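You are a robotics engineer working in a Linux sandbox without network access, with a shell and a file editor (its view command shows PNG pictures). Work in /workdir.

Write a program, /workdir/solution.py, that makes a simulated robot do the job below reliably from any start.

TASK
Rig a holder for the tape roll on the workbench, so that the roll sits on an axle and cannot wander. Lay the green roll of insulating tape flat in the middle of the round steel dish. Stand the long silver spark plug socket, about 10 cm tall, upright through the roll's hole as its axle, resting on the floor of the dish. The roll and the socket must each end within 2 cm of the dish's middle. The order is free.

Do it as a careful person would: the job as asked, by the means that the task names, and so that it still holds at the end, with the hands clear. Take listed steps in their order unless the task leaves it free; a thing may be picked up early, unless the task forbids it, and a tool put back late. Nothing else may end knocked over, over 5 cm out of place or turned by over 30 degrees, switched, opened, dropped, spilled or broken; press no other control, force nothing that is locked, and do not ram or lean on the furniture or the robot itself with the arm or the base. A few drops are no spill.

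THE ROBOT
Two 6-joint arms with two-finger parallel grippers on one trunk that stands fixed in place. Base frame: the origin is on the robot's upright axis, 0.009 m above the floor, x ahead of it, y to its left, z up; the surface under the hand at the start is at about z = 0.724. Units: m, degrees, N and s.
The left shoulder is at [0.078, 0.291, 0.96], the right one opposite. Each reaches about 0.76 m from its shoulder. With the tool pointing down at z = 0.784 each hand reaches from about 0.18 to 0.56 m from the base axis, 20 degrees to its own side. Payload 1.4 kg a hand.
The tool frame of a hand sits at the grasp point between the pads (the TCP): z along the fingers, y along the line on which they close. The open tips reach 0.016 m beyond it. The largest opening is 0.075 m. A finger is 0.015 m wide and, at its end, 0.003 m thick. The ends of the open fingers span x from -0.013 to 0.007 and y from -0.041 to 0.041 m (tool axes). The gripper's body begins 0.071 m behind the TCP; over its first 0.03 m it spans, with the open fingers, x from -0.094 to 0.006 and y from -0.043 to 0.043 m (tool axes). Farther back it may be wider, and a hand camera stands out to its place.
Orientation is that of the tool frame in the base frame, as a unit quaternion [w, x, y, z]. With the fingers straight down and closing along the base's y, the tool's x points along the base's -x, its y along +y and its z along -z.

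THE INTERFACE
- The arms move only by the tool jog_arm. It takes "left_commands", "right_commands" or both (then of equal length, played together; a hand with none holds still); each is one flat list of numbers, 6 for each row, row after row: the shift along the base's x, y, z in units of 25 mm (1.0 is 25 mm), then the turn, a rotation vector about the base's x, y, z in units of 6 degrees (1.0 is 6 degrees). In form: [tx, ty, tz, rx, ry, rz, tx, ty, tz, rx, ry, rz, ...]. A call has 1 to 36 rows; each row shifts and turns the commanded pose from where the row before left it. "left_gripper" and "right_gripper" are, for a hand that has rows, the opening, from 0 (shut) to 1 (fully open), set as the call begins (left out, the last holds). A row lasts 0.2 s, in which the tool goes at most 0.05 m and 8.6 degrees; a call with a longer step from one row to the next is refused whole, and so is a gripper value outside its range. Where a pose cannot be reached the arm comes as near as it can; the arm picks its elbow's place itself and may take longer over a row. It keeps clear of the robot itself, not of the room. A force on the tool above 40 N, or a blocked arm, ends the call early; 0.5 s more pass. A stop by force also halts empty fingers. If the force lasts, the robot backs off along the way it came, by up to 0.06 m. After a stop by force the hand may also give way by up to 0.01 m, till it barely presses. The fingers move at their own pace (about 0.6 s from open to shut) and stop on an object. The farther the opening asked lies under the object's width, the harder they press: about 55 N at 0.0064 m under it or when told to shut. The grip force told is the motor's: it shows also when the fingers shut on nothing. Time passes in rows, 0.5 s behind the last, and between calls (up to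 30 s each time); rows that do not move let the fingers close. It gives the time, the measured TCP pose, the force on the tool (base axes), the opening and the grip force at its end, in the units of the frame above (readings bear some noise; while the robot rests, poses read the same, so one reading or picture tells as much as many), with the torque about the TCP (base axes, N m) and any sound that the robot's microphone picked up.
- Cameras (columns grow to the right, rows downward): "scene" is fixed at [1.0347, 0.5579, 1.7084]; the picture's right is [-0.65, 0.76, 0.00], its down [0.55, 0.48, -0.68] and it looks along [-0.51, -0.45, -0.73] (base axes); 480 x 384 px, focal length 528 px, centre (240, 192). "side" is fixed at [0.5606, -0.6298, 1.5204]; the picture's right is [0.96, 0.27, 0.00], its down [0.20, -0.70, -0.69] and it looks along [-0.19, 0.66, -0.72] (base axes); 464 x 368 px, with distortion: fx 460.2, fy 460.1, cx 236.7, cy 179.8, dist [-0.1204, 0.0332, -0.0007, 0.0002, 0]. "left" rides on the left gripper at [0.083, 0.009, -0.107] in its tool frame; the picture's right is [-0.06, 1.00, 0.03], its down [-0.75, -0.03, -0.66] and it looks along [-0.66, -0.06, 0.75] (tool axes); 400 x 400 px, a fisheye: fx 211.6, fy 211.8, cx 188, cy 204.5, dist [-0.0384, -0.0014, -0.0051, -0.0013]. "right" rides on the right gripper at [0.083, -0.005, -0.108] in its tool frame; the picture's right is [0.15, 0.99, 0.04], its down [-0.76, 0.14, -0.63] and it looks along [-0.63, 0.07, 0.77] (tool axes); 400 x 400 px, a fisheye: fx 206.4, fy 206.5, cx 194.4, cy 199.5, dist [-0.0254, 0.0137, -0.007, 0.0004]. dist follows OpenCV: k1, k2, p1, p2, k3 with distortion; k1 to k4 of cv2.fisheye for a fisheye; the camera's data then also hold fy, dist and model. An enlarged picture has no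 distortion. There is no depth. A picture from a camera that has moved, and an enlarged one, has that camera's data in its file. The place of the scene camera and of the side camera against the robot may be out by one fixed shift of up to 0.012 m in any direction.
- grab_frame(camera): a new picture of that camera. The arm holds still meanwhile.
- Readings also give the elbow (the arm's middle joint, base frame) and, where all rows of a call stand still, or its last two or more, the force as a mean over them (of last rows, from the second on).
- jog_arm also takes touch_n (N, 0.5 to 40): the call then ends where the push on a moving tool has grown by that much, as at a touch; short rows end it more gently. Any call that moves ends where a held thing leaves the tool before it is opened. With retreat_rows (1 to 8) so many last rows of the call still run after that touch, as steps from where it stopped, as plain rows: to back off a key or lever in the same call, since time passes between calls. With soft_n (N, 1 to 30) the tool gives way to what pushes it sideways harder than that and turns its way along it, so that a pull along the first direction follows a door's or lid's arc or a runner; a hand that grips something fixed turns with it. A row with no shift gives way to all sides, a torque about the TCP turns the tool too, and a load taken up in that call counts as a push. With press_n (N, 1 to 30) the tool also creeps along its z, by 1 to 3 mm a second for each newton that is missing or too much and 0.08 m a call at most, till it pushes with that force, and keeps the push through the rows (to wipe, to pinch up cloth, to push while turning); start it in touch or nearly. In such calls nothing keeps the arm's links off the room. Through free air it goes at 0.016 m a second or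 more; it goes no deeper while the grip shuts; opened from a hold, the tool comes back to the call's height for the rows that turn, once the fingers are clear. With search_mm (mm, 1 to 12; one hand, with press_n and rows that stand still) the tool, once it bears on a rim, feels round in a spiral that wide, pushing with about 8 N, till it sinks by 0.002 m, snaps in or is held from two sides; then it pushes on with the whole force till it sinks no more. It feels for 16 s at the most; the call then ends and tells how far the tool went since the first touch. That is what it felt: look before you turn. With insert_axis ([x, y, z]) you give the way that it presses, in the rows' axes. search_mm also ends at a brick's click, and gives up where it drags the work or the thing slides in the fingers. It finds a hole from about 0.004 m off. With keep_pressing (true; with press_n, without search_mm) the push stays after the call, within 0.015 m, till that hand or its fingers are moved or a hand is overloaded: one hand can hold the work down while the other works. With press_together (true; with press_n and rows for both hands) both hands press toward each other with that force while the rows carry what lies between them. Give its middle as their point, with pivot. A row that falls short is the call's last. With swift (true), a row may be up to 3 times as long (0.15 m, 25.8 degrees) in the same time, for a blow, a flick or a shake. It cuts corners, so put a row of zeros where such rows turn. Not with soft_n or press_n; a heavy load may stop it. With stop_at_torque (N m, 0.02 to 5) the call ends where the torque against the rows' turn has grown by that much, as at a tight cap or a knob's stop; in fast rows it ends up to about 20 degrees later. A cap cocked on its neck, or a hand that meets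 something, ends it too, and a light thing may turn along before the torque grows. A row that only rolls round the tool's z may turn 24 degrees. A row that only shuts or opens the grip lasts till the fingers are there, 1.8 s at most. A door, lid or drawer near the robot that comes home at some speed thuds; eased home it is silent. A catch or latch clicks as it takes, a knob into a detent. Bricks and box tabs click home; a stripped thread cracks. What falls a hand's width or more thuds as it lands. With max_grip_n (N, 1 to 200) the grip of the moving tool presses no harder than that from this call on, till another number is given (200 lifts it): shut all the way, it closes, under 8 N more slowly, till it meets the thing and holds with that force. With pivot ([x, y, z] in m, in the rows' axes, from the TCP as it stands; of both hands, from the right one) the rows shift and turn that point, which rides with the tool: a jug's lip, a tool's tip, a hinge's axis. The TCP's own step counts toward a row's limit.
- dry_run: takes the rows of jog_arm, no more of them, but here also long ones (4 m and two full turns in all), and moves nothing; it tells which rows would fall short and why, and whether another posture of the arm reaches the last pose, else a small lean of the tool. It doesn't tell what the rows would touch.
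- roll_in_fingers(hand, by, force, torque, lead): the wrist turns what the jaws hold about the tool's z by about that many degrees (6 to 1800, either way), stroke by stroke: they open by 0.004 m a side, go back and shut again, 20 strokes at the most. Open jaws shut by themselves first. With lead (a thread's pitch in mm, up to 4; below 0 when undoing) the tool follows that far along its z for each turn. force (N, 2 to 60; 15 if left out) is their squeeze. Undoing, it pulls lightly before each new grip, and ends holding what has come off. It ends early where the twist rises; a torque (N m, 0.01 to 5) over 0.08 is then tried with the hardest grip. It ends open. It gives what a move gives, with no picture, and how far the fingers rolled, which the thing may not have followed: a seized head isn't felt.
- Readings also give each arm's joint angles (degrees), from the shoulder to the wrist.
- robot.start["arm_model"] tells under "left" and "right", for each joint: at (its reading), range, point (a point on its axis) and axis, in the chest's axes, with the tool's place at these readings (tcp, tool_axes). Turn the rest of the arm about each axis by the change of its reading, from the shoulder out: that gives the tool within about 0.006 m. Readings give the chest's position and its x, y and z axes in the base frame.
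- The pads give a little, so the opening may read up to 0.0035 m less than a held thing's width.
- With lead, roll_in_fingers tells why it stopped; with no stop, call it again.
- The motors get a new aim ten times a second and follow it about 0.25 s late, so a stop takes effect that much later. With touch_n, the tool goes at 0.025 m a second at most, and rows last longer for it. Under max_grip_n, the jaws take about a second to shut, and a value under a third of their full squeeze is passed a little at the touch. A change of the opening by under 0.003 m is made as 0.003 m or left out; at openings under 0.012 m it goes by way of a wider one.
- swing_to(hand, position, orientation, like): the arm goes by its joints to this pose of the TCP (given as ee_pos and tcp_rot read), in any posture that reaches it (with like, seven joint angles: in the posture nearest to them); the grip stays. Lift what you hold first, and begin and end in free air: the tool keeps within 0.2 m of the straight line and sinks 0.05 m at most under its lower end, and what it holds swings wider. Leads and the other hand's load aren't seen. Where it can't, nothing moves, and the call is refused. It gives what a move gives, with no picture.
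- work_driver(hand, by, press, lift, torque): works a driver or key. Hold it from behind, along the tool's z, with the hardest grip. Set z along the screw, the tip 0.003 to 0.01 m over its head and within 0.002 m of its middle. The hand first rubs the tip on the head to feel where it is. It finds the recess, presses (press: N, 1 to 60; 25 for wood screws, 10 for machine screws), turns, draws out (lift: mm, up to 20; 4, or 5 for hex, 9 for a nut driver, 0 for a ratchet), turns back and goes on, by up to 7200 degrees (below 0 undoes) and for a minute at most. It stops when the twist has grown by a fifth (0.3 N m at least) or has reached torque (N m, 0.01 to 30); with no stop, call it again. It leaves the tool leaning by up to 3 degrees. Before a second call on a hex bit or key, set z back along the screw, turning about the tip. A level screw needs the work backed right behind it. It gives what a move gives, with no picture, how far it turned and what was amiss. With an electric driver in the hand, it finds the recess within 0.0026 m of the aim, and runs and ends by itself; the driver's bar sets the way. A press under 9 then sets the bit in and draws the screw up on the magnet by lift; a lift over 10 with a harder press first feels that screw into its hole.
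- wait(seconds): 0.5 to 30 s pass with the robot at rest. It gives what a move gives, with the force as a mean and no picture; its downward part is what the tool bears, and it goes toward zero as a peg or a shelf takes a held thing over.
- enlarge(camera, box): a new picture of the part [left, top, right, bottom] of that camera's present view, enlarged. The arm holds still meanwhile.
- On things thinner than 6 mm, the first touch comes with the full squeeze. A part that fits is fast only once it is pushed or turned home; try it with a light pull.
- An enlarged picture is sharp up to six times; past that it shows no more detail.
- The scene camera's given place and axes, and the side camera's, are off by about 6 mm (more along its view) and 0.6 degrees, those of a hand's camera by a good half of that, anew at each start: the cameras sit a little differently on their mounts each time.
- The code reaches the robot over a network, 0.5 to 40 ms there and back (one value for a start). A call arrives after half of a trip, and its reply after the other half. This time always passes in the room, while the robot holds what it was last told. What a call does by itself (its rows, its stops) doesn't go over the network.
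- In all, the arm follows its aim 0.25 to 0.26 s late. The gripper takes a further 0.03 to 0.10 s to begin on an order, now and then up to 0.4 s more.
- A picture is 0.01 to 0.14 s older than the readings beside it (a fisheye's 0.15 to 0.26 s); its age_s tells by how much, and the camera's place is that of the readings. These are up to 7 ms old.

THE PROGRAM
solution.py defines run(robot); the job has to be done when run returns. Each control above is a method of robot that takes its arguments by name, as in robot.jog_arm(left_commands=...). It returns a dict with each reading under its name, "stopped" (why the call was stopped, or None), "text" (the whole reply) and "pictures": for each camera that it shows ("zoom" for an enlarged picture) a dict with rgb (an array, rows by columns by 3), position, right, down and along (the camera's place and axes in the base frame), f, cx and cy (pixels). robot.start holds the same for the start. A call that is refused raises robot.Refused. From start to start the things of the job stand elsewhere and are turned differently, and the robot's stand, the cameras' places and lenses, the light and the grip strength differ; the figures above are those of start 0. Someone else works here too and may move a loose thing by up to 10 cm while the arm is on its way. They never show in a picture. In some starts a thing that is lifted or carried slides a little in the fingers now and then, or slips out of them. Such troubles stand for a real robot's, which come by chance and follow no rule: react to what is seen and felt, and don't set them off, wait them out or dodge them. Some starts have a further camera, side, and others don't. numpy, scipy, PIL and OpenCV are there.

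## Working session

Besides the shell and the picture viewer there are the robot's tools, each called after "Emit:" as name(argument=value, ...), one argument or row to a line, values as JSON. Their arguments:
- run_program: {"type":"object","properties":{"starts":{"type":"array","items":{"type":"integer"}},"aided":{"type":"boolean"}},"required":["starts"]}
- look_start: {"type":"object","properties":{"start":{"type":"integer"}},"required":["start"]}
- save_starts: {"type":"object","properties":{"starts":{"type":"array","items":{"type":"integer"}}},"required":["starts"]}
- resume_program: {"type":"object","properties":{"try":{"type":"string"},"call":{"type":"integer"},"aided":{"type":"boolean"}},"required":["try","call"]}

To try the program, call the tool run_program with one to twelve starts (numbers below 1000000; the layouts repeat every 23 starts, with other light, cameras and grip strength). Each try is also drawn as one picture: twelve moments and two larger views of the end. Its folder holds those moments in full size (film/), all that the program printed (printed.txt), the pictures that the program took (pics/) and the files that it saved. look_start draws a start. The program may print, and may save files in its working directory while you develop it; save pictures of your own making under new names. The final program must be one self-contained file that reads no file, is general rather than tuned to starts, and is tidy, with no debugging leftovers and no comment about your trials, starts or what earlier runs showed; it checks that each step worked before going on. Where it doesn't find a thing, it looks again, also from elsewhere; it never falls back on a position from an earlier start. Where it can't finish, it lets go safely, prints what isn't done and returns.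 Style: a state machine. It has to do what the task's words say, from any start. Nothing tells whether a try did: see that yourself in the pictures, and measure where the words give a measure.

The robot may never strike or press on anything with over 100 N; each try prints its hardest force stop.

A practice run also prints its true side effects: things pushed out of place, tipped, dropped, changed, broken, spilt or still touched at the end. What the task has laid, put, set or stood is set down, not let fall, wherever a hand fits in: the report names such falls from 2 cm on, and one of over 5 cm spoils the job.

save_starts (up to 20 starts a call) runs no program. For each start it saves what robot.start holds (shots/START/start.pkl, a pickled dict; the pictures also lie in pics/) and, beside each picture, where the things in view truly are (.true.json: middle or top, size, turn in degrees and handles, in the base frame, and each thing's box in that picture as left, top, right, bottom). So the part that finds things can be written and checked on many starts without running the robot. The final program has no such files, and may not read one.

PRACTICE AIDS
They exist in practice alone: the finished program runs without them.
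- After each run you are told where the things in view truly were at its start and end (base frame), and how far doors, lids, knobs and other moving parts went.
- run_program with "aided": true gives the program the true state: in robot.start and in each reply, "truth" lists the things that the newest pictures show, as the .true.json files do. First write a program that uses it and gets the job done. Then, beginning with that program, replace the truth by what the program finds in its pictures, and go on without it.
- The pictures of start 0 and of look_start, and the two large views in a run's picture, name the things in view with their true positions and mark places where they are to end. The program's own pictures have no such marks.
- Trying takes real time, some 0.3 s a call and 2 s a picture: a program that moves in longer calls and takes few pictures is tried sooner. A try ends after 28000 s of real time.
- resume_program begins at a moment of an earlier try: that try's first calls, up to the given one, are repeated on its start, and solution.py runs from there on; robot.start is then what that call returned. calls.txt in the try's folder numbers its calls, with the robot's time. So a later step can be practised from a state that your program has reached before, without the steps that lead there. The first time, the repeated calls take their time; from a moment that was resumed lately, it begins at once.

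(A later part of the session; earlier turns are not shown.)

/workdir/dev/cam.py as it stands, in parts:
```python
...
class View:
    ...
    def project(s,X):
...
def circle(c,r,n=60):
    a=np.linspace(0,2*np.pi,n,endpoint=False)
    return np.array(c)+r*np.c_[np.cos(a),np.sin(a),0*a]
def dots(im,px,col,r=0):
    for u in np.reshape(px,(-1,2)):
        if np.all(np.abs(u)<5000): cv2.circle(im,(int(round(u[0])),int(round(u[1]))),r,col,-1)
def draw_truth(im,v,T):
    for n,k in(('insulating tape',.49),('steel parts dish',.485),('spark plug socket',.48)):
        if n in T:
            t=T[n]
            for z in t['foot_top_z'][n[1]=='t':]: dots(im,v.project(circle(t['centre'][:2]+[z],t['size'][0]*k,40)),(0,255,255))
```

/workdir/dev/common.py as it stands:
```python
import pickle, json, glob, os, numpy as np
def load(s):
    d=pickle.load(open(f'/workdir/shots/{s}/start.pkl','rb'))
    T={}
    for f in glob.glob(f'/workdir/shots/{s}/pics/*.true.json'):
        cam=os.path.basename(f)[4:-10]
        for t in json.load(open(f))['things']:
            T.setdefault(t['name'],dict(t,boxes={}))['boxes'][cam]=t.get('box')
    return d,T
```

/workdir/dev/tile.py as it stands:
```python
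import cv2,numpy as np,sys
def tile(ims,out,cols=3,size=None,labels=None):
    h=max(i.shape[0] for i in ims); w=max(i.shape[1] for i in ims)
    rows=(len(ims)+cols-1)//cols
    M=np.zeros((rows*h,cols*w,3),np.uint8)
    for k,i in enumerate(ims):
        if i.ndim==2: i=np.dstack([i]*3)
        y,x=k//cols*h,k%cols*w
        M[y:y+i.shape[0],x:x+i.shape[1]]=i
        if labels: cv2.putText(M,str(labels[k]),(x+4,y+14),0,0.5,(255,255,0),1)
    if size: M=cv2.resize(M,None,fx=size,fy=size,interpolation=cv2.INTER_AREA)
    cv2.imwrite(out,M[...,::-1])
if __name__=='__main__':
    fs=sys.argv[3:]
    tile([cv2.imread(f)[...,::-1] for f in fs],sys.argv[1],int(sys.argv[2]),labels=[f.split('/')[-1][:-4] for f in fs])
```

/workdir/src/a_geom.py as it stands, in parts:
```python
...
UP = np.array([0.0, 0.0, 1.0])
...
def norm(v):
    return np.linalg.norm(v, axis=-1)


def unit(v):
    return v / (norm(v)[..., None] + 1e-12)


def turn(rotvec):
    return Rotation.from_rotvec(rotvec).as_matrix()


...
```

Emit:
run_program(
  starts=[0,9,12],
  aided=true,
)

```text
start 0: the program ran to its end; ended at 64 s after 76 calls; force stops 1, the hardest at 46 N; side effects: socket tipped; the hand isn't clear of socket; picture: runs/006_start0/film.png
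truly, at the start (base frame, m): insulating tape middle [0.474, -0.107, 0.733], turned 21.0 degrees; steel parts dish middle [0.619, 0.069, 0.744], turned 29.0 degrees; spark plug socket middle [0.344, -0.024, 0.77], turned -142.0 degrees; ratchet middle [0.262, -0.4, 0.739], turned -139.0 degrees; extension bar middle [0.317, -0.494, 0.733], turned -170.0 degrees; socket middle [0.399, -0.437, 0.737], turned -102.0 degrees; new spark plug middle [0.185, -0.639, 0.735], turned -33.0 degrees; spark plug carton middle [0.19, -0.633, 0.732], turned -123.0 degrees; funnel middle [0.308, -0.717, 0.786], turned -117.0 degrees; lid middle [0.403, -0.803, 0.931], turned -139.0 degrees; wire brush middle [0.081, -0.614, 0.742], turned -135.0 degrees; spare jack stand release lever middle [0.218, -0.823, 0.892], turned to -0.0 degrees (shut 0.0, open 48.0); spare jack stand post middle [0.232, -0.86, 0.918], slid to -0.0 (shut 0.0, open 0.127); new air filter middle [0.145, -0.744, 0.733], turned -106.0 degrees; motor oil bottle middle [0.403, -0.803, 0.831], turned -139.0 degrees; spare jack stand middle [0.233, -0.861, 0.842], turned -126.0 degrees
truly, at the end (base frame, m): insulating tape middle [0.373, -0.164, 0.733], turned 27.0 degrees; steel parts dish middle [0.619, 0.069, 0.744], turned 29.0 degrees; spark plug socket middle [0.306, -0.065, 0.736], turned 6.0 degrees; ratchet middle [0.262, -0.4, 0.739], turned -139.0 degrees; extension bar middle [0.317, -0.494, 0.733], turned -170.0 degrees; socket middle [0.399, -0.437, 0.737], turned -102.0 degrees; new spark plug middle [0.185, -0.639, 0.735], turned -33.0 degrees; spark plug carton middle [0.19, -0.633, 0.732], turned -123.0 degrees; funnel middle [0.308, -0.717, 0.786], turned -117.0 degrees; lid middle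 [0.403, -0.803, 0.931], turned -139.0 degrees; wire brush middle [0.081, -0.614, 0.742], turned -135.0 degrees; spare jack stand release lever middle [0.218, -0.823, 0.892], turned to -0.0 degrees (shut 0.0, open 48.0); spare jack stand post middle [0.232, -0.86, 0.918], slid to -0.0 (shut 0.0, open 0.127); new air filter middle [0.145, -0.744, 0.733], turned -106.0 degrees; motor oil bottle middle [0.403, -0.803, 0.831], turned -139.0 degrees; plastic tub middle [0.721, -0.174, 0.769], turned -112.0 degrees
truly, parts that move: spare jack stand release lever turns from 0 (shut) to 48 (open) degrees: -0 at the start, -0 to -0 on the way, -0 at the end; spare jack stand post slides from 0 (shut) to 127 (open) mm: -0 at the start, -0 to -0 on the way, -0 at the end
......................................................................................................................................................................................................................................................................................................................................................................................................................................................................................................................................................................................................................................................................................................................................................................................................................................................................................................................................................................................................................................................................................................................................................................................................................................................................................................................................................................................................................................................................................................................................................................................................................................................................................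.............................................................................................................................................................................................................................................................................................................................................................................................................................................................................................................................................................................................................................................................................................................................................................................................................................................................................................................

start 9: the program ran to its end; ended at 74 s after 99 calls; force stops 0; side effects: socket tipped; dish was pushed out of place; picture: runs/006_start9/film.png
truly, at the start (base frame, m): insulating tape middle [0.391, -0.116, 0.788], turned 135.0 degrees; steel parts dish middle [0.686, 0.07, 0.8], turned 177.0 degrees; spark plug socket middle [0.475, 0.048, 0.828], turned -102.0 degrees; socket middle [0.397, -0.469, 0.793], turned -176.0 degrees; ratchet middle [0.314, -0.452, 0.794], turned -92.0 degrees
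truly, at the end (base frame, m): insulating tape middle [0.391, -0.116, 0.788], turned 135.0 degrees; steel parts dish middle [0.555, 0.103, 0.8], turned 176.0 degrees; spark plug socket middle [0.443, -0.005, 0.791], turned 135.0 degrees; socket middle [0.397, -0.469, 0.793], turned -176.0 degrees; ratchet middle [0.314, -0.452, 0.794], turned -92.0 degrees
.....................................................................................................................................................................................................................................................................................................................................................................................................................................................................................................................................................................................................................................................................................................................................................................................................................................................................................................................................................................................................................................................................................................................................................................................................................................................................................................................................................................................................................................................................................................................................................................................................................................................................................................................................................................................................................................................................................................................................................................................................................................................................................................................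..............................................................................................................................................................................................................................................................................................................................................................................................................................................................................

start 12: the program ran to its end; ended at 79 s after 98 calls; force stops 0; side effects: socket tipped; picture: runs/006_start12/film.png
truly, at the start (base frame, m): insulating tape middle [0.544, 0.054, 0.828], turned 16.0 degrees; steel parts dish middle [0.485, 0.489, 0.841], turned -85.0 degrees; spark plug socket middle [0.536, 0.271, 0.87], turned 122.0 degrees; ratchet middle [0.592, -0.172, 0.836], turned -132.0 degrees; new spark plug middle [0.689, -0.423, 0.831], turned -1.0 degrees; spark plug carton middle [0.689, -0.414, 0.828], turned -91.0 degrees; wire brush middle [0.604, -0.52, 0.838], turned -91.0 degrees; extension bar middle [0.754, -0.242, 0.828], turned -77.0 degrees; socket middle [0.716, -0.12, 0.833], turned -50.0 degrees; new air filter middle [0.699, -0.549, 0.846], turned -101.0 degrees; plastic tub middle [0.802, 0.276, 0.864], turned -131.0 degrees; funnel middle [0.808, -0.425, 0.888], turned -136.0 degrees
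truly, at the end (base frame, m): insulating tape middle [0.578, 0.023, 0.828], turned 32.0 degrees; steel parts dish middle [0.485, 0.489, 0.841], turned -85.0 degrees; spark plug socket middle [0.391, 0.145, 0.831], turned 119.0 degrees; ratchet middle [0.592, -0.172, 0.836], turned -132.0 degrees; new spark plug middle [0.689, -0.423, 0.831], turned -1.0 degrees; spark plug carton middle [0.689, -0.414, 0.828], turned -91.0 degrees; wire brush middle [0.604, -0.52, 0.838], turned -91.0 degrees; extension bar middle [0.754, -0.242, 0.828], turned -77.0 degrees; socket middle [0.716, -0.12, 0.833], turned -50.0 degrees; new air filter middle [0.699, -0.549, 0.846], turned -101.0 degrees; funnel middle [0.808, -0.425, 0.888], turned -136.0 degrees; plastic tub middle [0.802, 0.276, 0.864], turned -131.0 degrees
........................................................................................................................................................................................................................................................................................................................................................................................................................................................................................................................................................................................................................................................................................................................................................................................................................................................................................................................................................................................................................................................................................................................................................................................................................................................................................................................................................................................................................................................................................................................................................................................................................................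...........................................................................................................................................................................................................................................................................................................................................................................................................................................................................................................................................................................................................................................................................................................................................................................................................................................................................................................................................................
```

```bash
cd /workdir; head -32 runs/006_start0/printed.txt | cut -c1-170; for s in 9 12; do grep -v mv runs/006_start$s/printed.txt | cut -c1-170 | head -13; done
```

```text
left 33
   mv [0.299 0.151 0.99 ] [0.1 0.1 0. ] [ 0.1 -0.   0.1] [0.2, -0.3, -1.2] 0.0751
   mv [ 0.474 -0.107  0.884] [ 1.8 -0.8  2.4] [-0.5 -0.3  0. ] [-7.0, 8.5, -1.0] 0.0751
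tape_high [ 0.4758 -0.1078  0.8864] {'tape': ([0.474, -0.107, 0.733], 0), 'dish': ([0.619, 0.069, 0.744], 0), 'sock': ([0.344, -0.024, 0.77], 0)}
   mv [ 0.474 -0.107  0.784] [-0.4  0.1  1.1] [ 0.1  0.  -0.1] [-0.6, 1.1, 2.7] 0.0751
tape_low [ 0.4736 -0.1069  0.7851] {'tape': ([0.42, -0.135, 0.733], 0), 'dish': ([0.619, 0.069, 0.744], 0), 'sock': ([0.344, -0.024, 0.77], 0)}
   mv [ 0.42  -0.135  0.779] [-2.4  3.4 -8.6] [ 1.1  0.9 -0.3] [4.3, -4.0, -1.4] 0.0751
   mv [ 0.42  -0.135  0.764] [ 0.2 -1.5  1.9] [-0.6 -0.4 -0.1] [-1.6, 4.0, 1.4] 0.0751
   mv [ 0.42  -0.135  0.76 ] [ 0.6 -0.4  3.8] [-0.2 -0.3  0.4] [-3.4, 5.5, 1.4] 0.0751
   mv [ 0.42  -0.135  0.758] [ 2.9 -3.1  2.3] [-0.6 -0.7  0. ] [1.7, -2.5, 1.0] 0.0751
   mv [ 0.42  -0.135  0.754] [-1.2 -0.5  0. ] [-0.1  0.1 -0.1] [-2.1, 3.4, 1.2] 0.0751
   mv [ 0.42  -0.135  0.748] [-0.2  0.8  4.9] [-0.   0.1  0. ] [-1.9, 4.2, 4.4] 0.0751
   mv [ 0.42  -0.135  0.747] [-0.6 -0.1  5.7] [ 0.2  0.1 -0.1] [-3.5, 5.0, 6.4] 0.0749
   mv [ 0.42  -0.135  0.747] [-0.7 -0.2  5.1] [ 0.1  0.2 -0.3] [-6.0, 6.1, 9.0] 0.0749
tape_down [ 0.4193 -0.1352  0.7522] {'tape': ([0.373, -0.164, 0.733], 0), 'dish': ([0.619, 0.069, 0.744], 0), 'sock': ([0.315, -0.071, 0.736], 90)}
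   mv [ 0.419 -0.135  0.755] [ 0.  -0.2 -1.5] [-0.2  0.1 -0.2] [-1.0, 2.1, 4.9] 0.0749
tape_grip [ 0.4222 -0.1398  0.7542] {'tape': ([0.373, -0.164, 0.733], 0), 'dish': ([0.619, 0.069, 0.744], 0), 'sock': ([0.315, -0.071, 0.736], 90)}
   mv [ 0.422 -0.14   0.874] [ -5.2   8.4 -20.8] [ 1.9  1.2 -0.2] [-5.1, 7.0, -2.6] 0.0
   mv [0.619 0.069 0.874] [-0.5 -1.9  3.7] [ 0.3 -0.5 -0.2] [-9.6, 2.2, 0.1] 0.0
dish_high [0.6185 0.0671 0.8777] {'tape': ([0.373, -0.164, 0.733], 0), 'dish': ([0.619, 0.069, 0.744], 0), 'sock': ([0.315, -0.071, 0.736], 90)}
   mv [0.619 0.069 0.824] [ 1.3 -0.7 -0.2] [-0.1 -0.1  0.1] [-4.0, 1.5, 1.0] 0.0
   mv [0.619 0.069 0.824] [0.6 0.3 1.2] [-0.2  0.1 -0.1] [10.0, -4.2, 0.3] 0.0
dish_low [0.6196 0.0693 0.8252] {'tape': ([0.373, -0.164, 0.733], 0), 'dish': ([0.619, 0.069, 0.744], 0), 'sock': ([0.315, -0.071, 0.736], 90)}
   mv [0.619 0.069 0.819] [-2.1  0.6 -7.4] [-0.   0.3 -0.1] [8.6, -3.3, -0.1] 0.0
   mv [0.619 0.069 0.806] [ 1.5 -0.7  3.9] [-0.3 -0.5  0. ] [-4.9, 1.6, 2.2] 0.0
   mv [0.619 0.069 0.804] [ 1.1 -0.5 -2.6] [0.2 0.  0. ] [8.8, -3.8, 0.2] 0.0
   mv [0.619 0.069 0.795] [-2.8  1.4 -4.3] [0.3 0.6 0. ] [3.3, -1.9, -1.0] 0.0
   mv [0.619 0.069 0.785] [ 0.7 -0.7  2.4] [-0.2 -0.5  0. ] [0.1, 0.0, 2.7] 0.0
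   mv [0.619 0.069 0.781] [-2.5  1.4 -4. ] [0.3 0.5 0.2] [-5.0, 2.0, 0.9] 0.0
   mv [0.619 0.069 0.771] [0.8 0.2 0.4] [0.  0.2 0.1] [-7.5, 2.3, 1.2] 0.0
   mv [0.619 0.069 0.766] [ 2.1 -0.8  0.6] [-0.3 -0.5  0.1] [8.6, -3.5, 1.7] 0.0
   mv [0.619 0.069 0.76 ] [ 2.2 -0.6  5.6] [-0.1 -0.4 -0.2] [-2.6, 1.4, 2.3] 0.0
left 48
tape_high [ 0.3799 -0.0723  0.9372] {'tape': ([0.391, -0.116, 0.788], 0), 'dish': ([0.686, 0.07, 0.8], 0), 'sock': ([0.475, 0.048, 0.828], 0)}
tape_low [ 0.3801 -0.0724  0.9369] {'tape': ([0.391, -0.116, 0.788], 0), 'dish': ([0.686, 0.07, 0.8], 0), 'sock': ([0.475, 0.048, 0.828], 0)}
tape_down [ 0.3801 -0.0724  0.9369] {'tape': ([0.391, -0.116, 0.788], 0), 'dish': ([0.686, 0.07, 0.8], 0), 'sock': ([0.475, 0.048, 0.828], 0)}
tape_grip [ 0.3813 -0.0787  0.9349] {'tape': ([0.391, -0.116, 0.788], 0), 'dish': ([0.686, 0.07, 0.8], 0), 'sock': ([0.475, 0.048, 0.828], 0)}
dish_high [0.6435 0.0762 0.8597] {'tape': ([0.391, -0.116, 0.788], 0), 'dish': ([0.686, 0.07, 0.8], 0), 'sock': ([0.475, 0.048, 0.828], 0)}
dish_low [0.6867 0.07   0.8802] {'tape': ([0.391, -0.116, 0.788], 0), 'dish': ([0.686, 0.07, 0.8], 0), 'sock': ([0.475, 0.048, 0.828], 0)}
placed [0.6458 0.0823 0.8197] {'tape': ([0.391, -0.116, 0.788], 0), 'dish': ([0.682, 0.071, 0.8], 0), 'sock': ([0.475, 0.048, 0.828], 0)}
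left 50
sock_high [0.4402 0.0613 0.9424] {'tape': ([0.391, -0.116, 0.788], 0), 'dish': ([0.555, 0.103, 0.8], 0), 'sock': ([0.443, -0.005, 0.791], 90)}
sock_low [ 0.4425 -0.0043  0.916 ] {'tape': ([0.391, -0.116, 0.788], 0), 'dish': ([0.555, 0.103, 0.8], 0), 'sock': ([0.443, -0.005, 0.791], 90)}
sock_down [ 0.4417 -0.0049  0.8574] {'tape': ([0.391, -0.116, 0.788], 0), 'dish': ([0.555, 0.103, 0.8], 0), 'sock': ([0.443, -0.005, 0.791], 90)}
sock_grip [ 0.4424 -0.0052  0.8569] {'tape': ([0.391, -0.116, 0.788], 0), 'dish': ([0.555, 0.103, 0.8], 0), 'sock': ([0.443, -0.005, 0.791], 90)}
left 30
tape_high [0.5426 0.0532 0.9757] {'tape': ([0.544, 0.054, 0.828], 0), 'dish': ([0.485, 0.489, 0.841], 0), 'sock': ([0.536, 0.271, 0.87], 0)}
tape_low [0.5433 0.0544 0.8754] {'tape': ([0.544, 0.054, 0.828], 0), 'dish': ([0.485, 0.489, 0.841], 0), 'sock': ([0.536, 0.271, 0.87], 0)}
tape_down [0.5482 0.0516 0.8493] {'tape': ([0.549, 0.052, 0.828], 0), 'dish': ([0.485, 0.489, 0.841], 0), 'sock': ([0.536, 0.271, 0.87], 0)}
tape_grip [0.5382 0.0562 0.8422] {'tape': ([0.542, 0.041, 0.828], 0), 'dish': ([0.485, 0.489, 0.841], 0), 'sock': ([0.536, 0.271, 0.87], 0)}
dish_high [0.4808 0.4863 0.9752] {'tape': ([0.541, 0.042, 0.828], 0), 'dish': ([0.485, 0.489, 0.841], 0), 'sock': ([0.536, 0.271, 0.87], 0)}
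dish_low [0.4855 0.49   0.9176] {'tape': ([0.541, 0.042, 0.828], 0), 'dish': ([0.485, 0.489, 0.841], 0), 'sock': ([0.536, 0.271, 0.87], 0)}
placed [0.4829 0.4863 0.9535] {'tape': ([0.541, 0.042, 0.828], 0), 'dish': ([0.485, 0.489, 0.841], 0), 'sock': ([0.536, 0.271, 0.87], 0)}
left 35
sock_high [0.5335 0.2719 1.0164] {'tape': ([0.541, 0.042, 0.828], 0), 'dish': ([0.485, 0.489, 0.841], 0), 'sock': ([0.536, 0.271, 0.87], 0)}
sock_low [0.5354 0.2706 0.9635] {'tape': ([0.541, 0.042, 0.828], 0), 'dish': ([0.485, 0.489, 0.841], 0), 'sock': ([0.536, 0.271, 0.87], 0)}
sock_down [0.5361 0.2707 0.9022] {'tape': ([0.541, 0.042, 0.828], 0), 'dish': ([0.485, 0.489, 0.841], 0), 'sock': ([0.536, 0.271, 0.87], 0)}
sock_grip [0.5363 0.2727 0.9004] {'tape': ([0.541, 0.042, 0.828], 0), 'dish': ([0.485, 0.489, 0.841], 0), 'sock': ([0.536, 0.271, 0.87], 1)}
```

View /workdir/runs/006_start12/film.png

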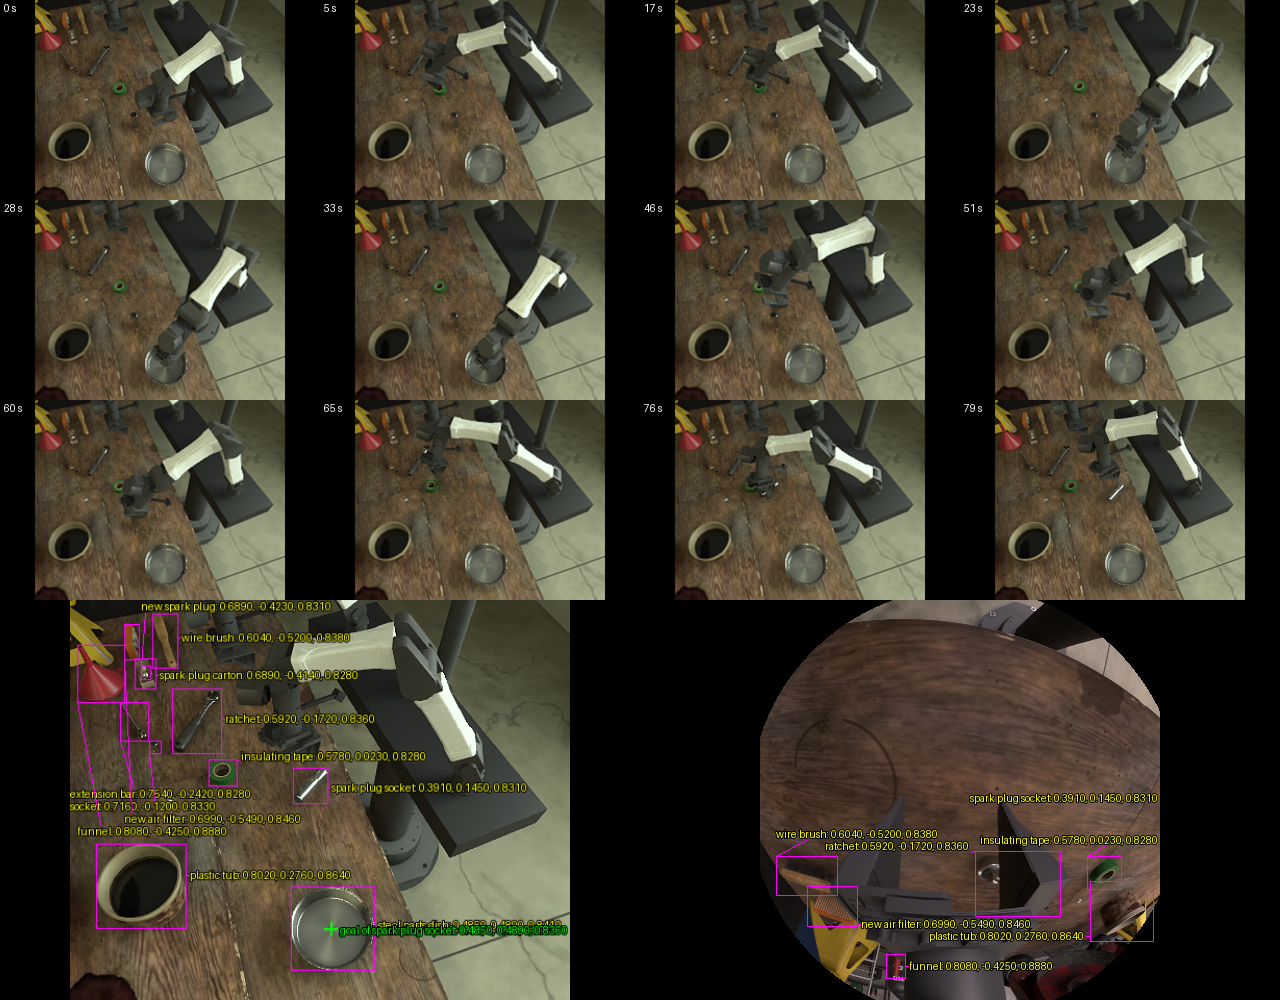

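```bash
cd /workdir; head -22 runs/006_start12/printed.txt | cut -c1-110; cd dev; cat > o2.py <<'E'
from common import *; from cam import *; from tile import tile; import sys
st,log=pickle.load(open(f'../runs/{sys.argv[1]}/log.pkl','rb'))
ims=[];lab=[]
for e in log:
    if e['tag'] not in sys.argv[2:]: continue
    v=View(e['pic']); im=v.rgb.copy(); draw_truth(im,v,{t['name']:t for t in e['T'].values()})
    w=e['opening']/2
    pts=np.array([[0,0,0]]+[[x,y,.016] for x in(-.013,.007) for y in(-w,w)])
    dots(im,v.project(e['pos']+pts@e['rot'].T),(255,0,0),1); ims.append(im); lab.append(e['tag']+' '+e['cam'])
tile(ims,'t.png',4,labels=lab)
E
python3 o2.py 006_start12 tape_low tape_down tape_grip sock_low sock_grip ins_low
```

```text
left 30
   mv [0.393 0.303 0.998] [-0.9  0.4  3.3] [0.  0.1 0.2] [1.7, -0.2, -0.9] 0.075
   mv [0.544 0.054 0.978] [-1.4 -0.8 -2.3] [-0.2  0.8  0.4] [-11.8, 7.0, -4.4] 0.075
tape_high [0.5426 0.0532 0.9757] {'tape': ([0.544, 0.054, 0.828], 0), 'dish': ([0.485, 0.489, 0.841], 0), 'soc
   mv [0.544 0.054 0.878] [ 2.6 -1.9  4.2] [-0.2 -0.5 -0.4] [5.6, -2.9, 1.5] 0.075
   mv [0.544 0.054 0.878] [-1.6  1.6 -3.9] [0.5 0.4 0.1] [3.9, -0.8, -0.4] 0.075
   mv [0.544 0.054 0.878] [-0.7  0.4 -2.6] [0.2 0.1 0.1] [-4.8, 2.6, -2.2] 0.075
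tape_low [0.5433 0.0544 0.8754] {'tape': ([0.544, 0.054, 0.828], 0), 'dish': ([0.485, 0.489, 0.841], 0), 'sock
   mv [0.544 0.054 0.869] [ 0.5 -0.2  4.7] [-0.  -0.3 -0.1] [2.1, -0.8, 2.2] 0.075
   mv [0.544 0.054 0.868] [-1.8  0.3 -1.7] [-0.1  0.1  0. ] [0.4, -0.1, 1.6] 0.075
   mv [0.544 0.054 0.86 ] [-0.3 -0.1 -0.5] [-0.1  0.1  0. ] [0.4, 0.0, 1.2] 0.075
   mv [0.544 0.054 0.854] [-0.7 -0.3 -2.8] [ 0.1  0.4 -0.1] [-6.1, 3.5, 0.6] 0.075
   mv [0.544 0.054 0.845] [ 4.7 -2.5  5. ] [-0.5 -1.2  0.1] [2.9, -2.2, 4.0] 0.075
   mv [0.544 0.054 0.844] [ 4.8 -2.   5.9] [-0.4 -1.3  0.1] [4.9, -2.0, 4.0] 0.075
   mv [0.544 0.054 0.844] [ 4.2 -2.4  5.3] [-0.3 -1.2 -0.1] [-4.3, 0.6, 4.8] 0.075
tape_down [0.5482 0.0516 0.8493] {'tape': ([0.549, 0.052, 0.828], 0), 'dish': ([0.485, 0.489, 0.841], 0), 'soc
   mv [0.548 0.052 0.852] [-1.   0.9 -2.2] [ 0.2  0.  -0.2] [-9.4, 4.2, 1.6] 0.075
tape_grip [0.5382 0.0562 0.8422] {'tape': ([0.542, 0.041, 0.828], 0), 'dish': ([0.485, 0.489, 0.841], 0), 'soc
   mv [0.538 0.056 0.968] [-2.3  2.3 -7.6] [0.6 1.4 0.1] [6.2, -2.7, 0.7] 0.0
   mv [0.485 0.489 0.968] [-4.2 -2.7  7.2] [ 0.6 -1.  -0.2] [3.0, 0.0, 1.6] 0.0
dish_high [0.4808 0.4863 0.9752] {'tape': ([0.541, 0.042, 0.828], 0), 'dish': ([0.485, 0.489, 0.841], 0), 'soc
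   mv [0.485 0.489 0.918] [ 2.4  1.4 -2.6] [-0.3  0.3  0.1] [1.1, 0.4, 2.1] 0.0
```

View /workdir/dev/t.png

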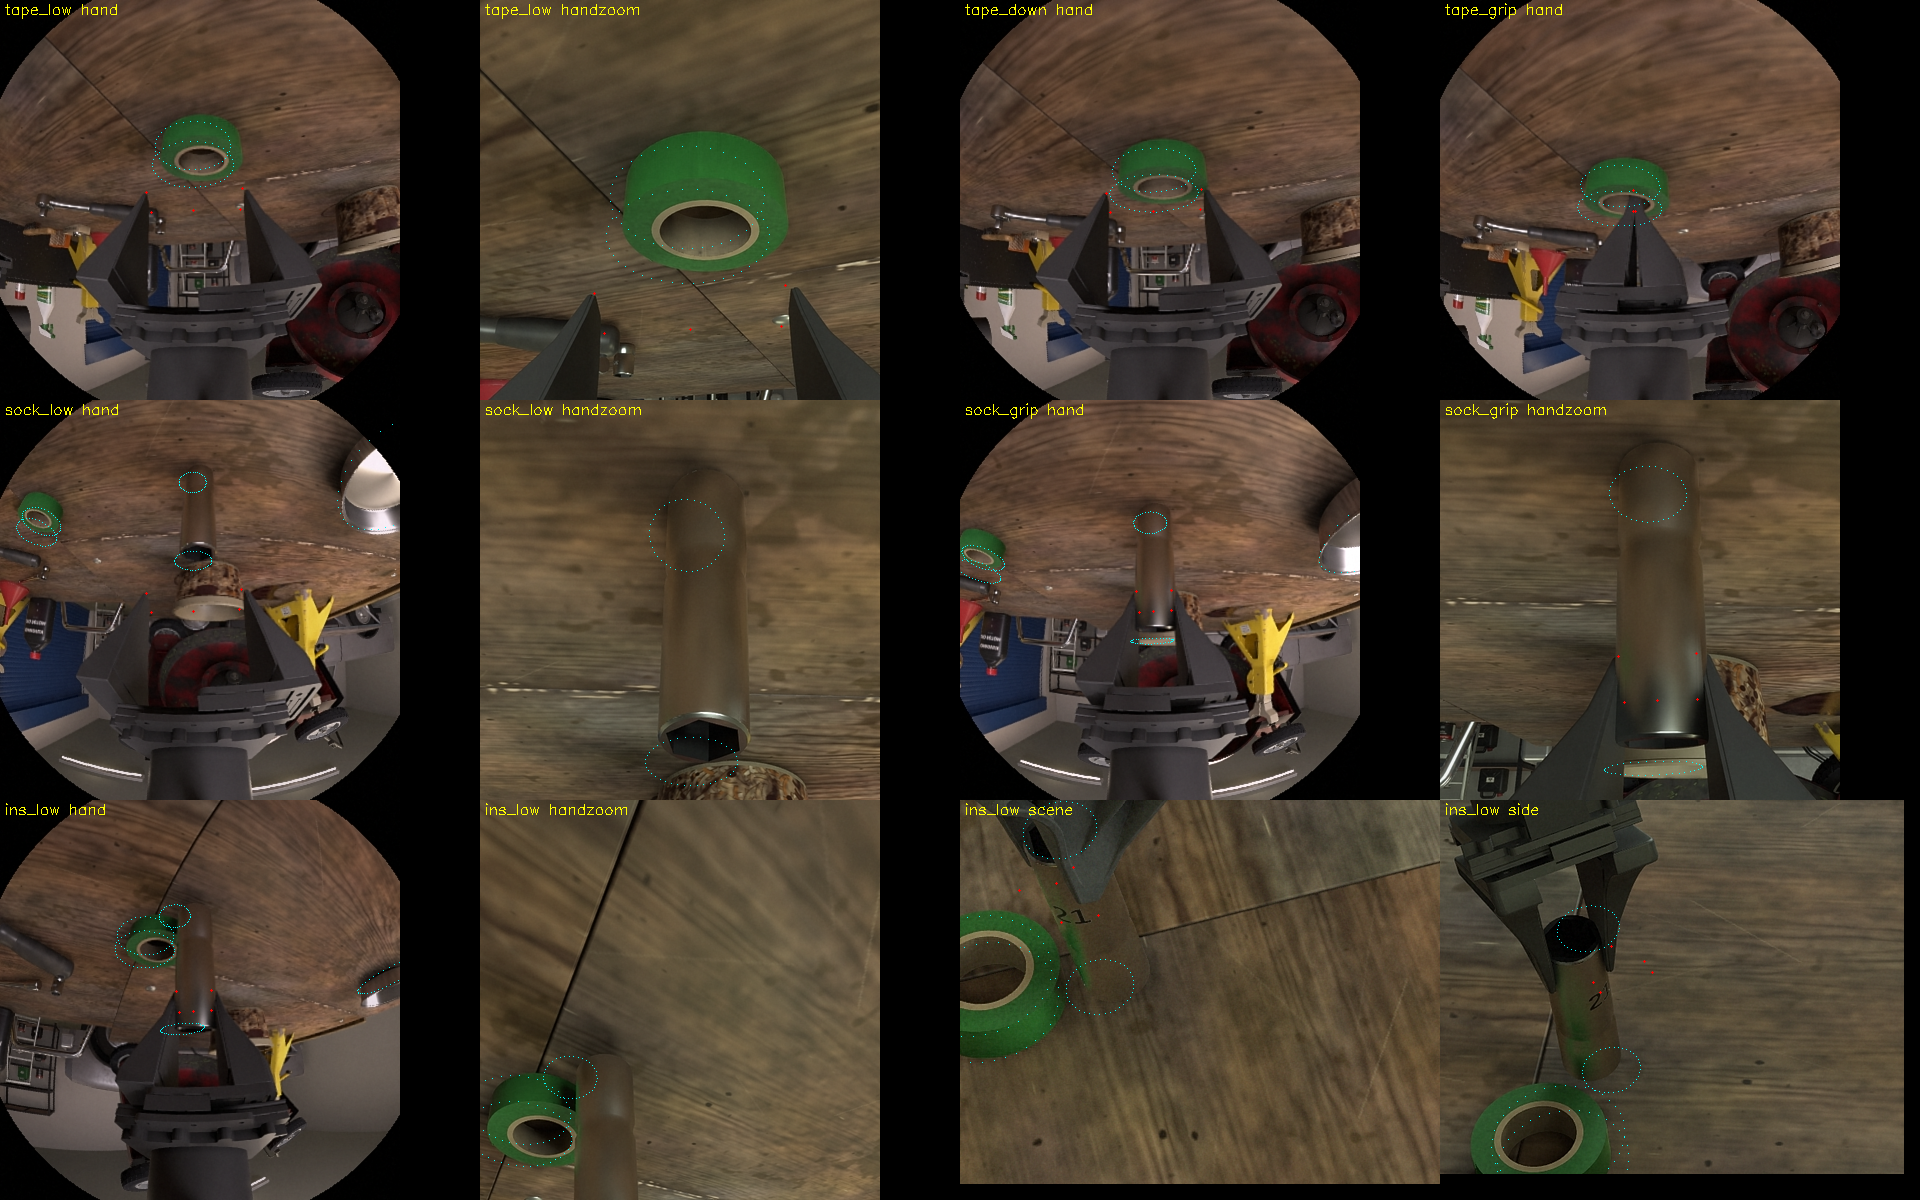

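```bash
cd /workdir/src; cat > b_view.py <<'E'
# ---------------------------------------------------------------- pictures

class View:
    """One picture with its camera."""

    def __init__(self, picture, shift=0.0):
        self.rgb = picture["rgb"].astype(np.float32)
        self.eye = np.array(picture["position"], float) + shift
        self.axes = np.array([picture["right"], picture["down"], picture["along"]], float)
        self.f = np.array([picture["f"], picture.get("fy", picture["f"])])
        self.centre = np.array([picture["cx"], picture["cy"]]) - 0.5
        self.fisheye = picture.get("model") == "fisheye"
        self.dist = picture.get("dist")
        self.size = np.array(self.rgb.shape[1::-1])

    def distort(self, xy):
        k, r2 = self.dist, np.sum(xy * xy, axis=-1, keepdims=True)
        if k is None:
            return xy
        if self.fisheye:
            r2 = np.minimum(r2, 1.8)
            return xy * (1 + r2 * (k[0] + r2 * (k[1] + r2 * (k[2] + r2 * k[3]))))
        r2, skew = np.minimum(r2, 1.5), np.array([k[3], k[2]])
        return xy * (1 + r2 * (k[0] + r2 * (k[1] + r2 * k[4])) + 2 * (xy @ skew)[..., None]) + r2 * skew

    def project(self, points):
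        v = (points - self.eye) @ self.axes.T
        if self.fisheye:
            xy = unit(v[..., :2]) * np.arctan2(norm(v[..., :2]), v[..., 2])[..., None]
        else:
            xy = v[..., :2] / np.maximum(v[..., 2:], 1e-3)
        return self.distort(xy) * self.f + self.centre

    def ray(self, pixels):
        seen = xy = (np.asarray(pixels, float) - self.centre) / self.f
        for _ in range(8):
            xy = xy + seen - self.distort(xy)
        r = norm(xy)[..., None]
        v = (unit(xy) * np.sin(r), np.cos(r)) if self.fisheye else (xy, np.ones_like(r))
        return unit(np.concatenate(v, axis=-1)) @ self.axes

    def at_height(self, point, z):
        """Where the line of sight to the point crosses that height."""
        way = point - self.eye
        return self.eye + way * ((z - self.eye[2]) / way[..., 2])[..., None]

    def covers(self, pixels, border=0):
        inside = np.all((pixels >= border) & (pixels <= self.size - 1 - border), axis=-1)
        return inside & (norm((pixels - self.centre) / self.f) < 1.0) if self.fisheye else inside

    def metres_per_pixel(self, point):
        across = unit(np.cross(point - self.eye, self.axes[1])) * 1e-3
        return 1e-3 / norm(self.project(point + across) - self.project(point))


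def sample(image, pixels):
    return cv2.remap(image, np.clip(pixels, -9, 9999).astype(np.float32), None, cv2.INTER_LINEAR,
                     borderMode=cv2.BORDER_REPLICATE)


# ---------------------------------------------------------------- shapes

# Proportions of the things, for a socket 0.1 m long; their common scale is measured.
TAPE_R, TAPE_H, CORE_R, HOLE_R = 0.0317, 0.0197, 0.0208, 0.0178
DISH_R, DISH_H, FLOOR_R, FLOOR_H = 0.0760, 0.0425, 0.0645, 0.002
SOCKET_R, SOCKET_H, FOOT_R, FOOT_H, BORE_R = 0.0143, 0.1, 0.0136, 0.025, 0.0115
JAW_OPEN = 0.075

ANY, GREEN, DARK = range(3)  # kinds of edge, by what lies on their inner side


class Body:
    """A round thing: the middle of its foot, its axis and its scale."""

    def __init__(self, foot, axis=UP, scale=1.0):
        self.foot, self.axis, self.scale = np.array(foot, float), unit(np.array(axis, float)), scale

    def at(self, height):
        return self.foot + self.axis * height * self.scale

    def moved(self, change):
        return Body(self.foot + change[:3], turn(change[3:]) @ self.axis, self.scale)

    def facing(self, eye, radius):
        """Directions toward the eye and across, and the angle at which the wall turns away."""
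        toward = eye - self.foot
        toward = toward - self.axis * (toward @ self.axis)
        limb = np.arccos(min(0.99, radius * self.scale / norm(toward)))
        return unit(toward), np.cross(self.axis, unit(toward)), limb

    def arc(self, eye, radius, height, start, end, count, kind):
        toward, across, _ = self.facing(eye, radius)
        angles = np.linspace(start, end, count)[:, None]
        outward = np.cos(angles) * toward + np.sin(angles) * across
        return self.at(height) + outward * radius * self.scale, outward, kind

    def flanks(self, eye, radius, low, high, count, kind):
        toward, across, limb = self.facing(eye, radius)
        spine = self.at(np.linspace(low, high, count)[:, None])
        outwards = [np.cos(limb) * toward + side * np.sin(limb) * across for side in (-1, 1)]
        return [(spine + out * radius * self.scale, np.tile(out, (count, 1)), kind) for out in outwards]


def tape_outline(body, eye):
    limb = body.facing(eye, TAPE_R)[2]
    return [body.arc(eye, CORE_R, TAPE_H, -3.1, 3.1, 70, -GREEN),
            body.arc(eye, HOLE_R, TAPE_H, -3.1, 3.1, 40, DARK),
            body.arc(eye, TAPE_R, TAPE_H, limb, 2 * np.pi - limb, 50, GREEN),
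            body.arc(eye, TAPE_R, 0, -limb, limb, 30, GREEN),
            *body.flanks(eye, TAPE_R, 0.002, TAPE_H - 0.002, 8, GREEN)]


# ---------------------------------------------------------------- fitting outlines to edges

class Edges:
    """The edges of a picture that run beside an outline, and how the outline moves with its body."""

    def __init__(self, view, outline, body, reach):
        curves = outline(body, view.eye)
        offsets = np.arange(-reach - 2, reach + 3)
        pixels, normals, contrast = [], [], []
        for points, outward, kind in curves:
            px = view.project(points)
            along = np.gradient(px, axis=0)
            normal = unit(along[:, ::-1] * [1, -1])
            normal *= np.sign(np.sum(normal * (view.project(points + 1e-3 * outward) - px)))
            strip = px[:, None] + offsets[:, None] * normal[:, None]
            colour = sum(sample(view.rgb, strip + t * along[:, None]) for t in (-0.4, -0.2, 0, 0.2, 0.4)) / 5
            fall = -ndimage.gaussian_filter(colour, (0.7, 1, 0), order=(0, 1, 0), mode="nearest")
            if kind == ANY:
                signal = np.sqrt(fall.mean(axis=2) ** 2 + 6 * fall.var(axis=2))
            else:
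                signal = np.sign(kind) * (fall[..., 1] - fall[..., 0] if abs(kind) == GREEN else -fall.mean(axis=2))
            contrast.append(signal * view.covers(strip, 2))
            pixels.append(px)
            normals.append(normal)
        self.curve = np.concatenate([np.full(len(px), i) for i, px in enumerate(pixels)])
        self.pixels, self.normals, c = np.vstack(pixels), np.vstack(normals), np.vstack(contrast)
        left, mid, right = c[:, 1:-3], c[:, 2:-2], c[:, 3:-1]
        usual = np.median(np.abs(c), axis=1, keepdims=True)
        floor = 0.5 + 1.2 * np.minimum(usual, np.median(usual))
        self.strength = ((mid > left) & (mid >= right) & (mid > 0)) * mid ** 2 / (mid ** 2 + 4 * floor ** 2)
        self.place = offsets[2:-2] + (right - left) / (2 * np.maximum(2 * mid - left - right, 1e-6))
        self.reach = reach
        moved = [np.vstack([points for points, _, _ in outline(body.moved(d), view.eye)]) for d in 1e-4 * np.eye(6)]
        self.slope = np.sum((view.project(np.array(moved)) - self.pixels) * self.normals, axis=2).T / 1e-4

    def search(self, mean, spread, rng):
        """The change of pose that lays most of the outline on edges (cross-entropy search)."""
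        rows = np.arange(len(self.slope))
        best, cover = mean, np.diag(spread ** 2)
        for width in np.geomspace(max(1.5, self.reach / 8), 1.2, 5):
            taps = np.arange(-int(2 * width) - 1, int(2 * width) + 2)
            near = np.exp(ndimage.grey_dilation(np.log(self.strength + 1e-6), mode="constant", cval=-14,
                                                structure=-(taps[None] / width) ** 2 / 2))
            near = np.pad(near, ((0, 0), (1, 1)))
            tries = best + rng.standard_normal((3000, 6)) @ np.linalg.cholesky(cover).T
            column = np.clip(tries @ self.slope.T + self.reach + 1.5, 0, near.shape[1] - 1).astype(int)
            score = near[rows, column].mean(axis=1) - 0.003 * np.sum(((tries - mean) / spread) ** 2, axis=1)
            elite = tries[np.argsort(-score)[:40]]
            best, cover = elite[0], np.cov(elite.T) + np.diag((0.03 * spread) ** 2)
        return best

    def refine(self, change, mean, spread):
        """Least squares on the nearest edges: the change, its covariance and each point's support."""
        rows = np.arange(len(self.slope))
        for width in (2.0, 1.5, 1.2, 1.0, 1.0):
            weights = self.strength * np.exp(-(self.place - (self.slope @ change)[:, None]) ** 2 / (2 * width ** 2))
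            pick = weights.argmax(axis=1)
            support = weights[rows, pick]
            weighted = self.slope.T * support
            cover = np.linalg.inv(weighted @ self.slope + np.diag(spread ** -2.0))
            change = cover @ (weighted @ np.where(support > 0, self.place[rows, pick], 0) + mean / spread ** 2)
        return change, cover, support


def fit(view, outline, guess, shift, tilt):
    """Fit a body to a picture; shift (m) and tilt (degrees) tell how far off the guess may be."""
    spread = np.r_[np.ones(3) * shift, np.radians(np.ones(3) * tilt)]
    rng = np.random.default_rng(0)
    reach = int(np.clip(2.5 * (np.max(shift) + 0.05 * spread[3:].max()) / view.metres_per_pixel(guess.foot), 8, 70))
    total = np.zeros(6)
    for span in (reach, max(6, reach // 3)):
        edges = Edges(view, outline, guess.moved(total), span)
        total += edges.refine(edges.search(-total * (span == reach), spread * span / reach, rng), -total, spread)[0]
    edges = Edges(view, outline, guess.moved(total), 8)
    change, cover, support = edges.refine(np.zeros(6), -total, spread)
    body = guess.moved(total + change)
    body.cover, body.match = cover, support.mean()
    body.matches = np.bincount(edges.curve, support) / np.bincount(edges.curve)
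    return body


E
cd ../dev; cat > lib.py <<'E'
import glob
from common import *
from tile import tile
for _f in sorted(glob.glob('/workdir/src/[a-y]_*.py')): exec(compile(open(_f).read(),_f,'exec'))
np.set_printoptions(linewidth=200,suppress=True,precision=4)
def draw(v,outline,b,im=None,col=(255,0,255),k=1):
    if im is None: im=cv2.resize(v.rgb.astype(np.uint8),None,fx=k,fy=k,interpolation=cv2.INTER_CUBIC)
    for p,_,_ in outline(b,v.eye):
        for u in (v.project(p)+.5)*k-.5:
            if np.abs(u).max()<5000: cv2.circle(im,(int(round(u[0])),int(round(u[1]))),0,col,-1)
    return im
def tscale(T):
    T={t['name']:t for t in T.values()}
    d=T['steel parts dish']['size']; return (d[0]+d[1]+T['spark plug socket']['size'][2])/(0.1562+0.1522+0.1)
def tbody(t,s): return Body(t['centre'][:2]+[t['foot_top_z'][0]],UP,s)
E
cat > t1.py <<'E'
from lib import *; import time
ims=[]
for run in('006_start0','006_start9','006_start12'):
    st,log=pickle.load(open(f'../runs/{run}/log.pkl','rb'))
    for e in log[:3]:
        v=View(e['pic']); s=tscale(e['T']); g=tbody(e['T']['tape'],s); t=time.time()
        b=fit(v,tape_outline,g,0.008,4); print(run,e['tag'],e['cam'],s,(b.foot-g.foot)*1000,np.degrees(b.axis[:2]),b.matches,round(time.time()-t,2))
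        ims.append(draw(v,tape_outline,b))
z=pickle.load(open('../runs/003_start0/zooms.pkl','rb'))['z']
s=tscale(load(0)[1])
for cam,t,p in z:
    if t['name'][0]=='i':
        v=View(p); g=tbody(t,s); b=fit(v,tape_outline,g,0.015,1); print(cam,(b.foot-g.foot)*1000,np.degrees(b.axis[:2]),b.matches); ims.append(draw(v,tape_outline,b))
tile([ims[i] for i in (2,5,8,9,10)],'t.png',3)
E
python3 t1.py
```

```text
Traceback (most recent call last):
  File "/workdir/dev/t1.py", line 6, in <module>
    v=View(e['pic']); s=tscale(e['T']); g=tbody(e['T']['tape'],s); t=time.time()
                                                ~~~~~~^^^^^^^^
KeyError: 'tape'
```

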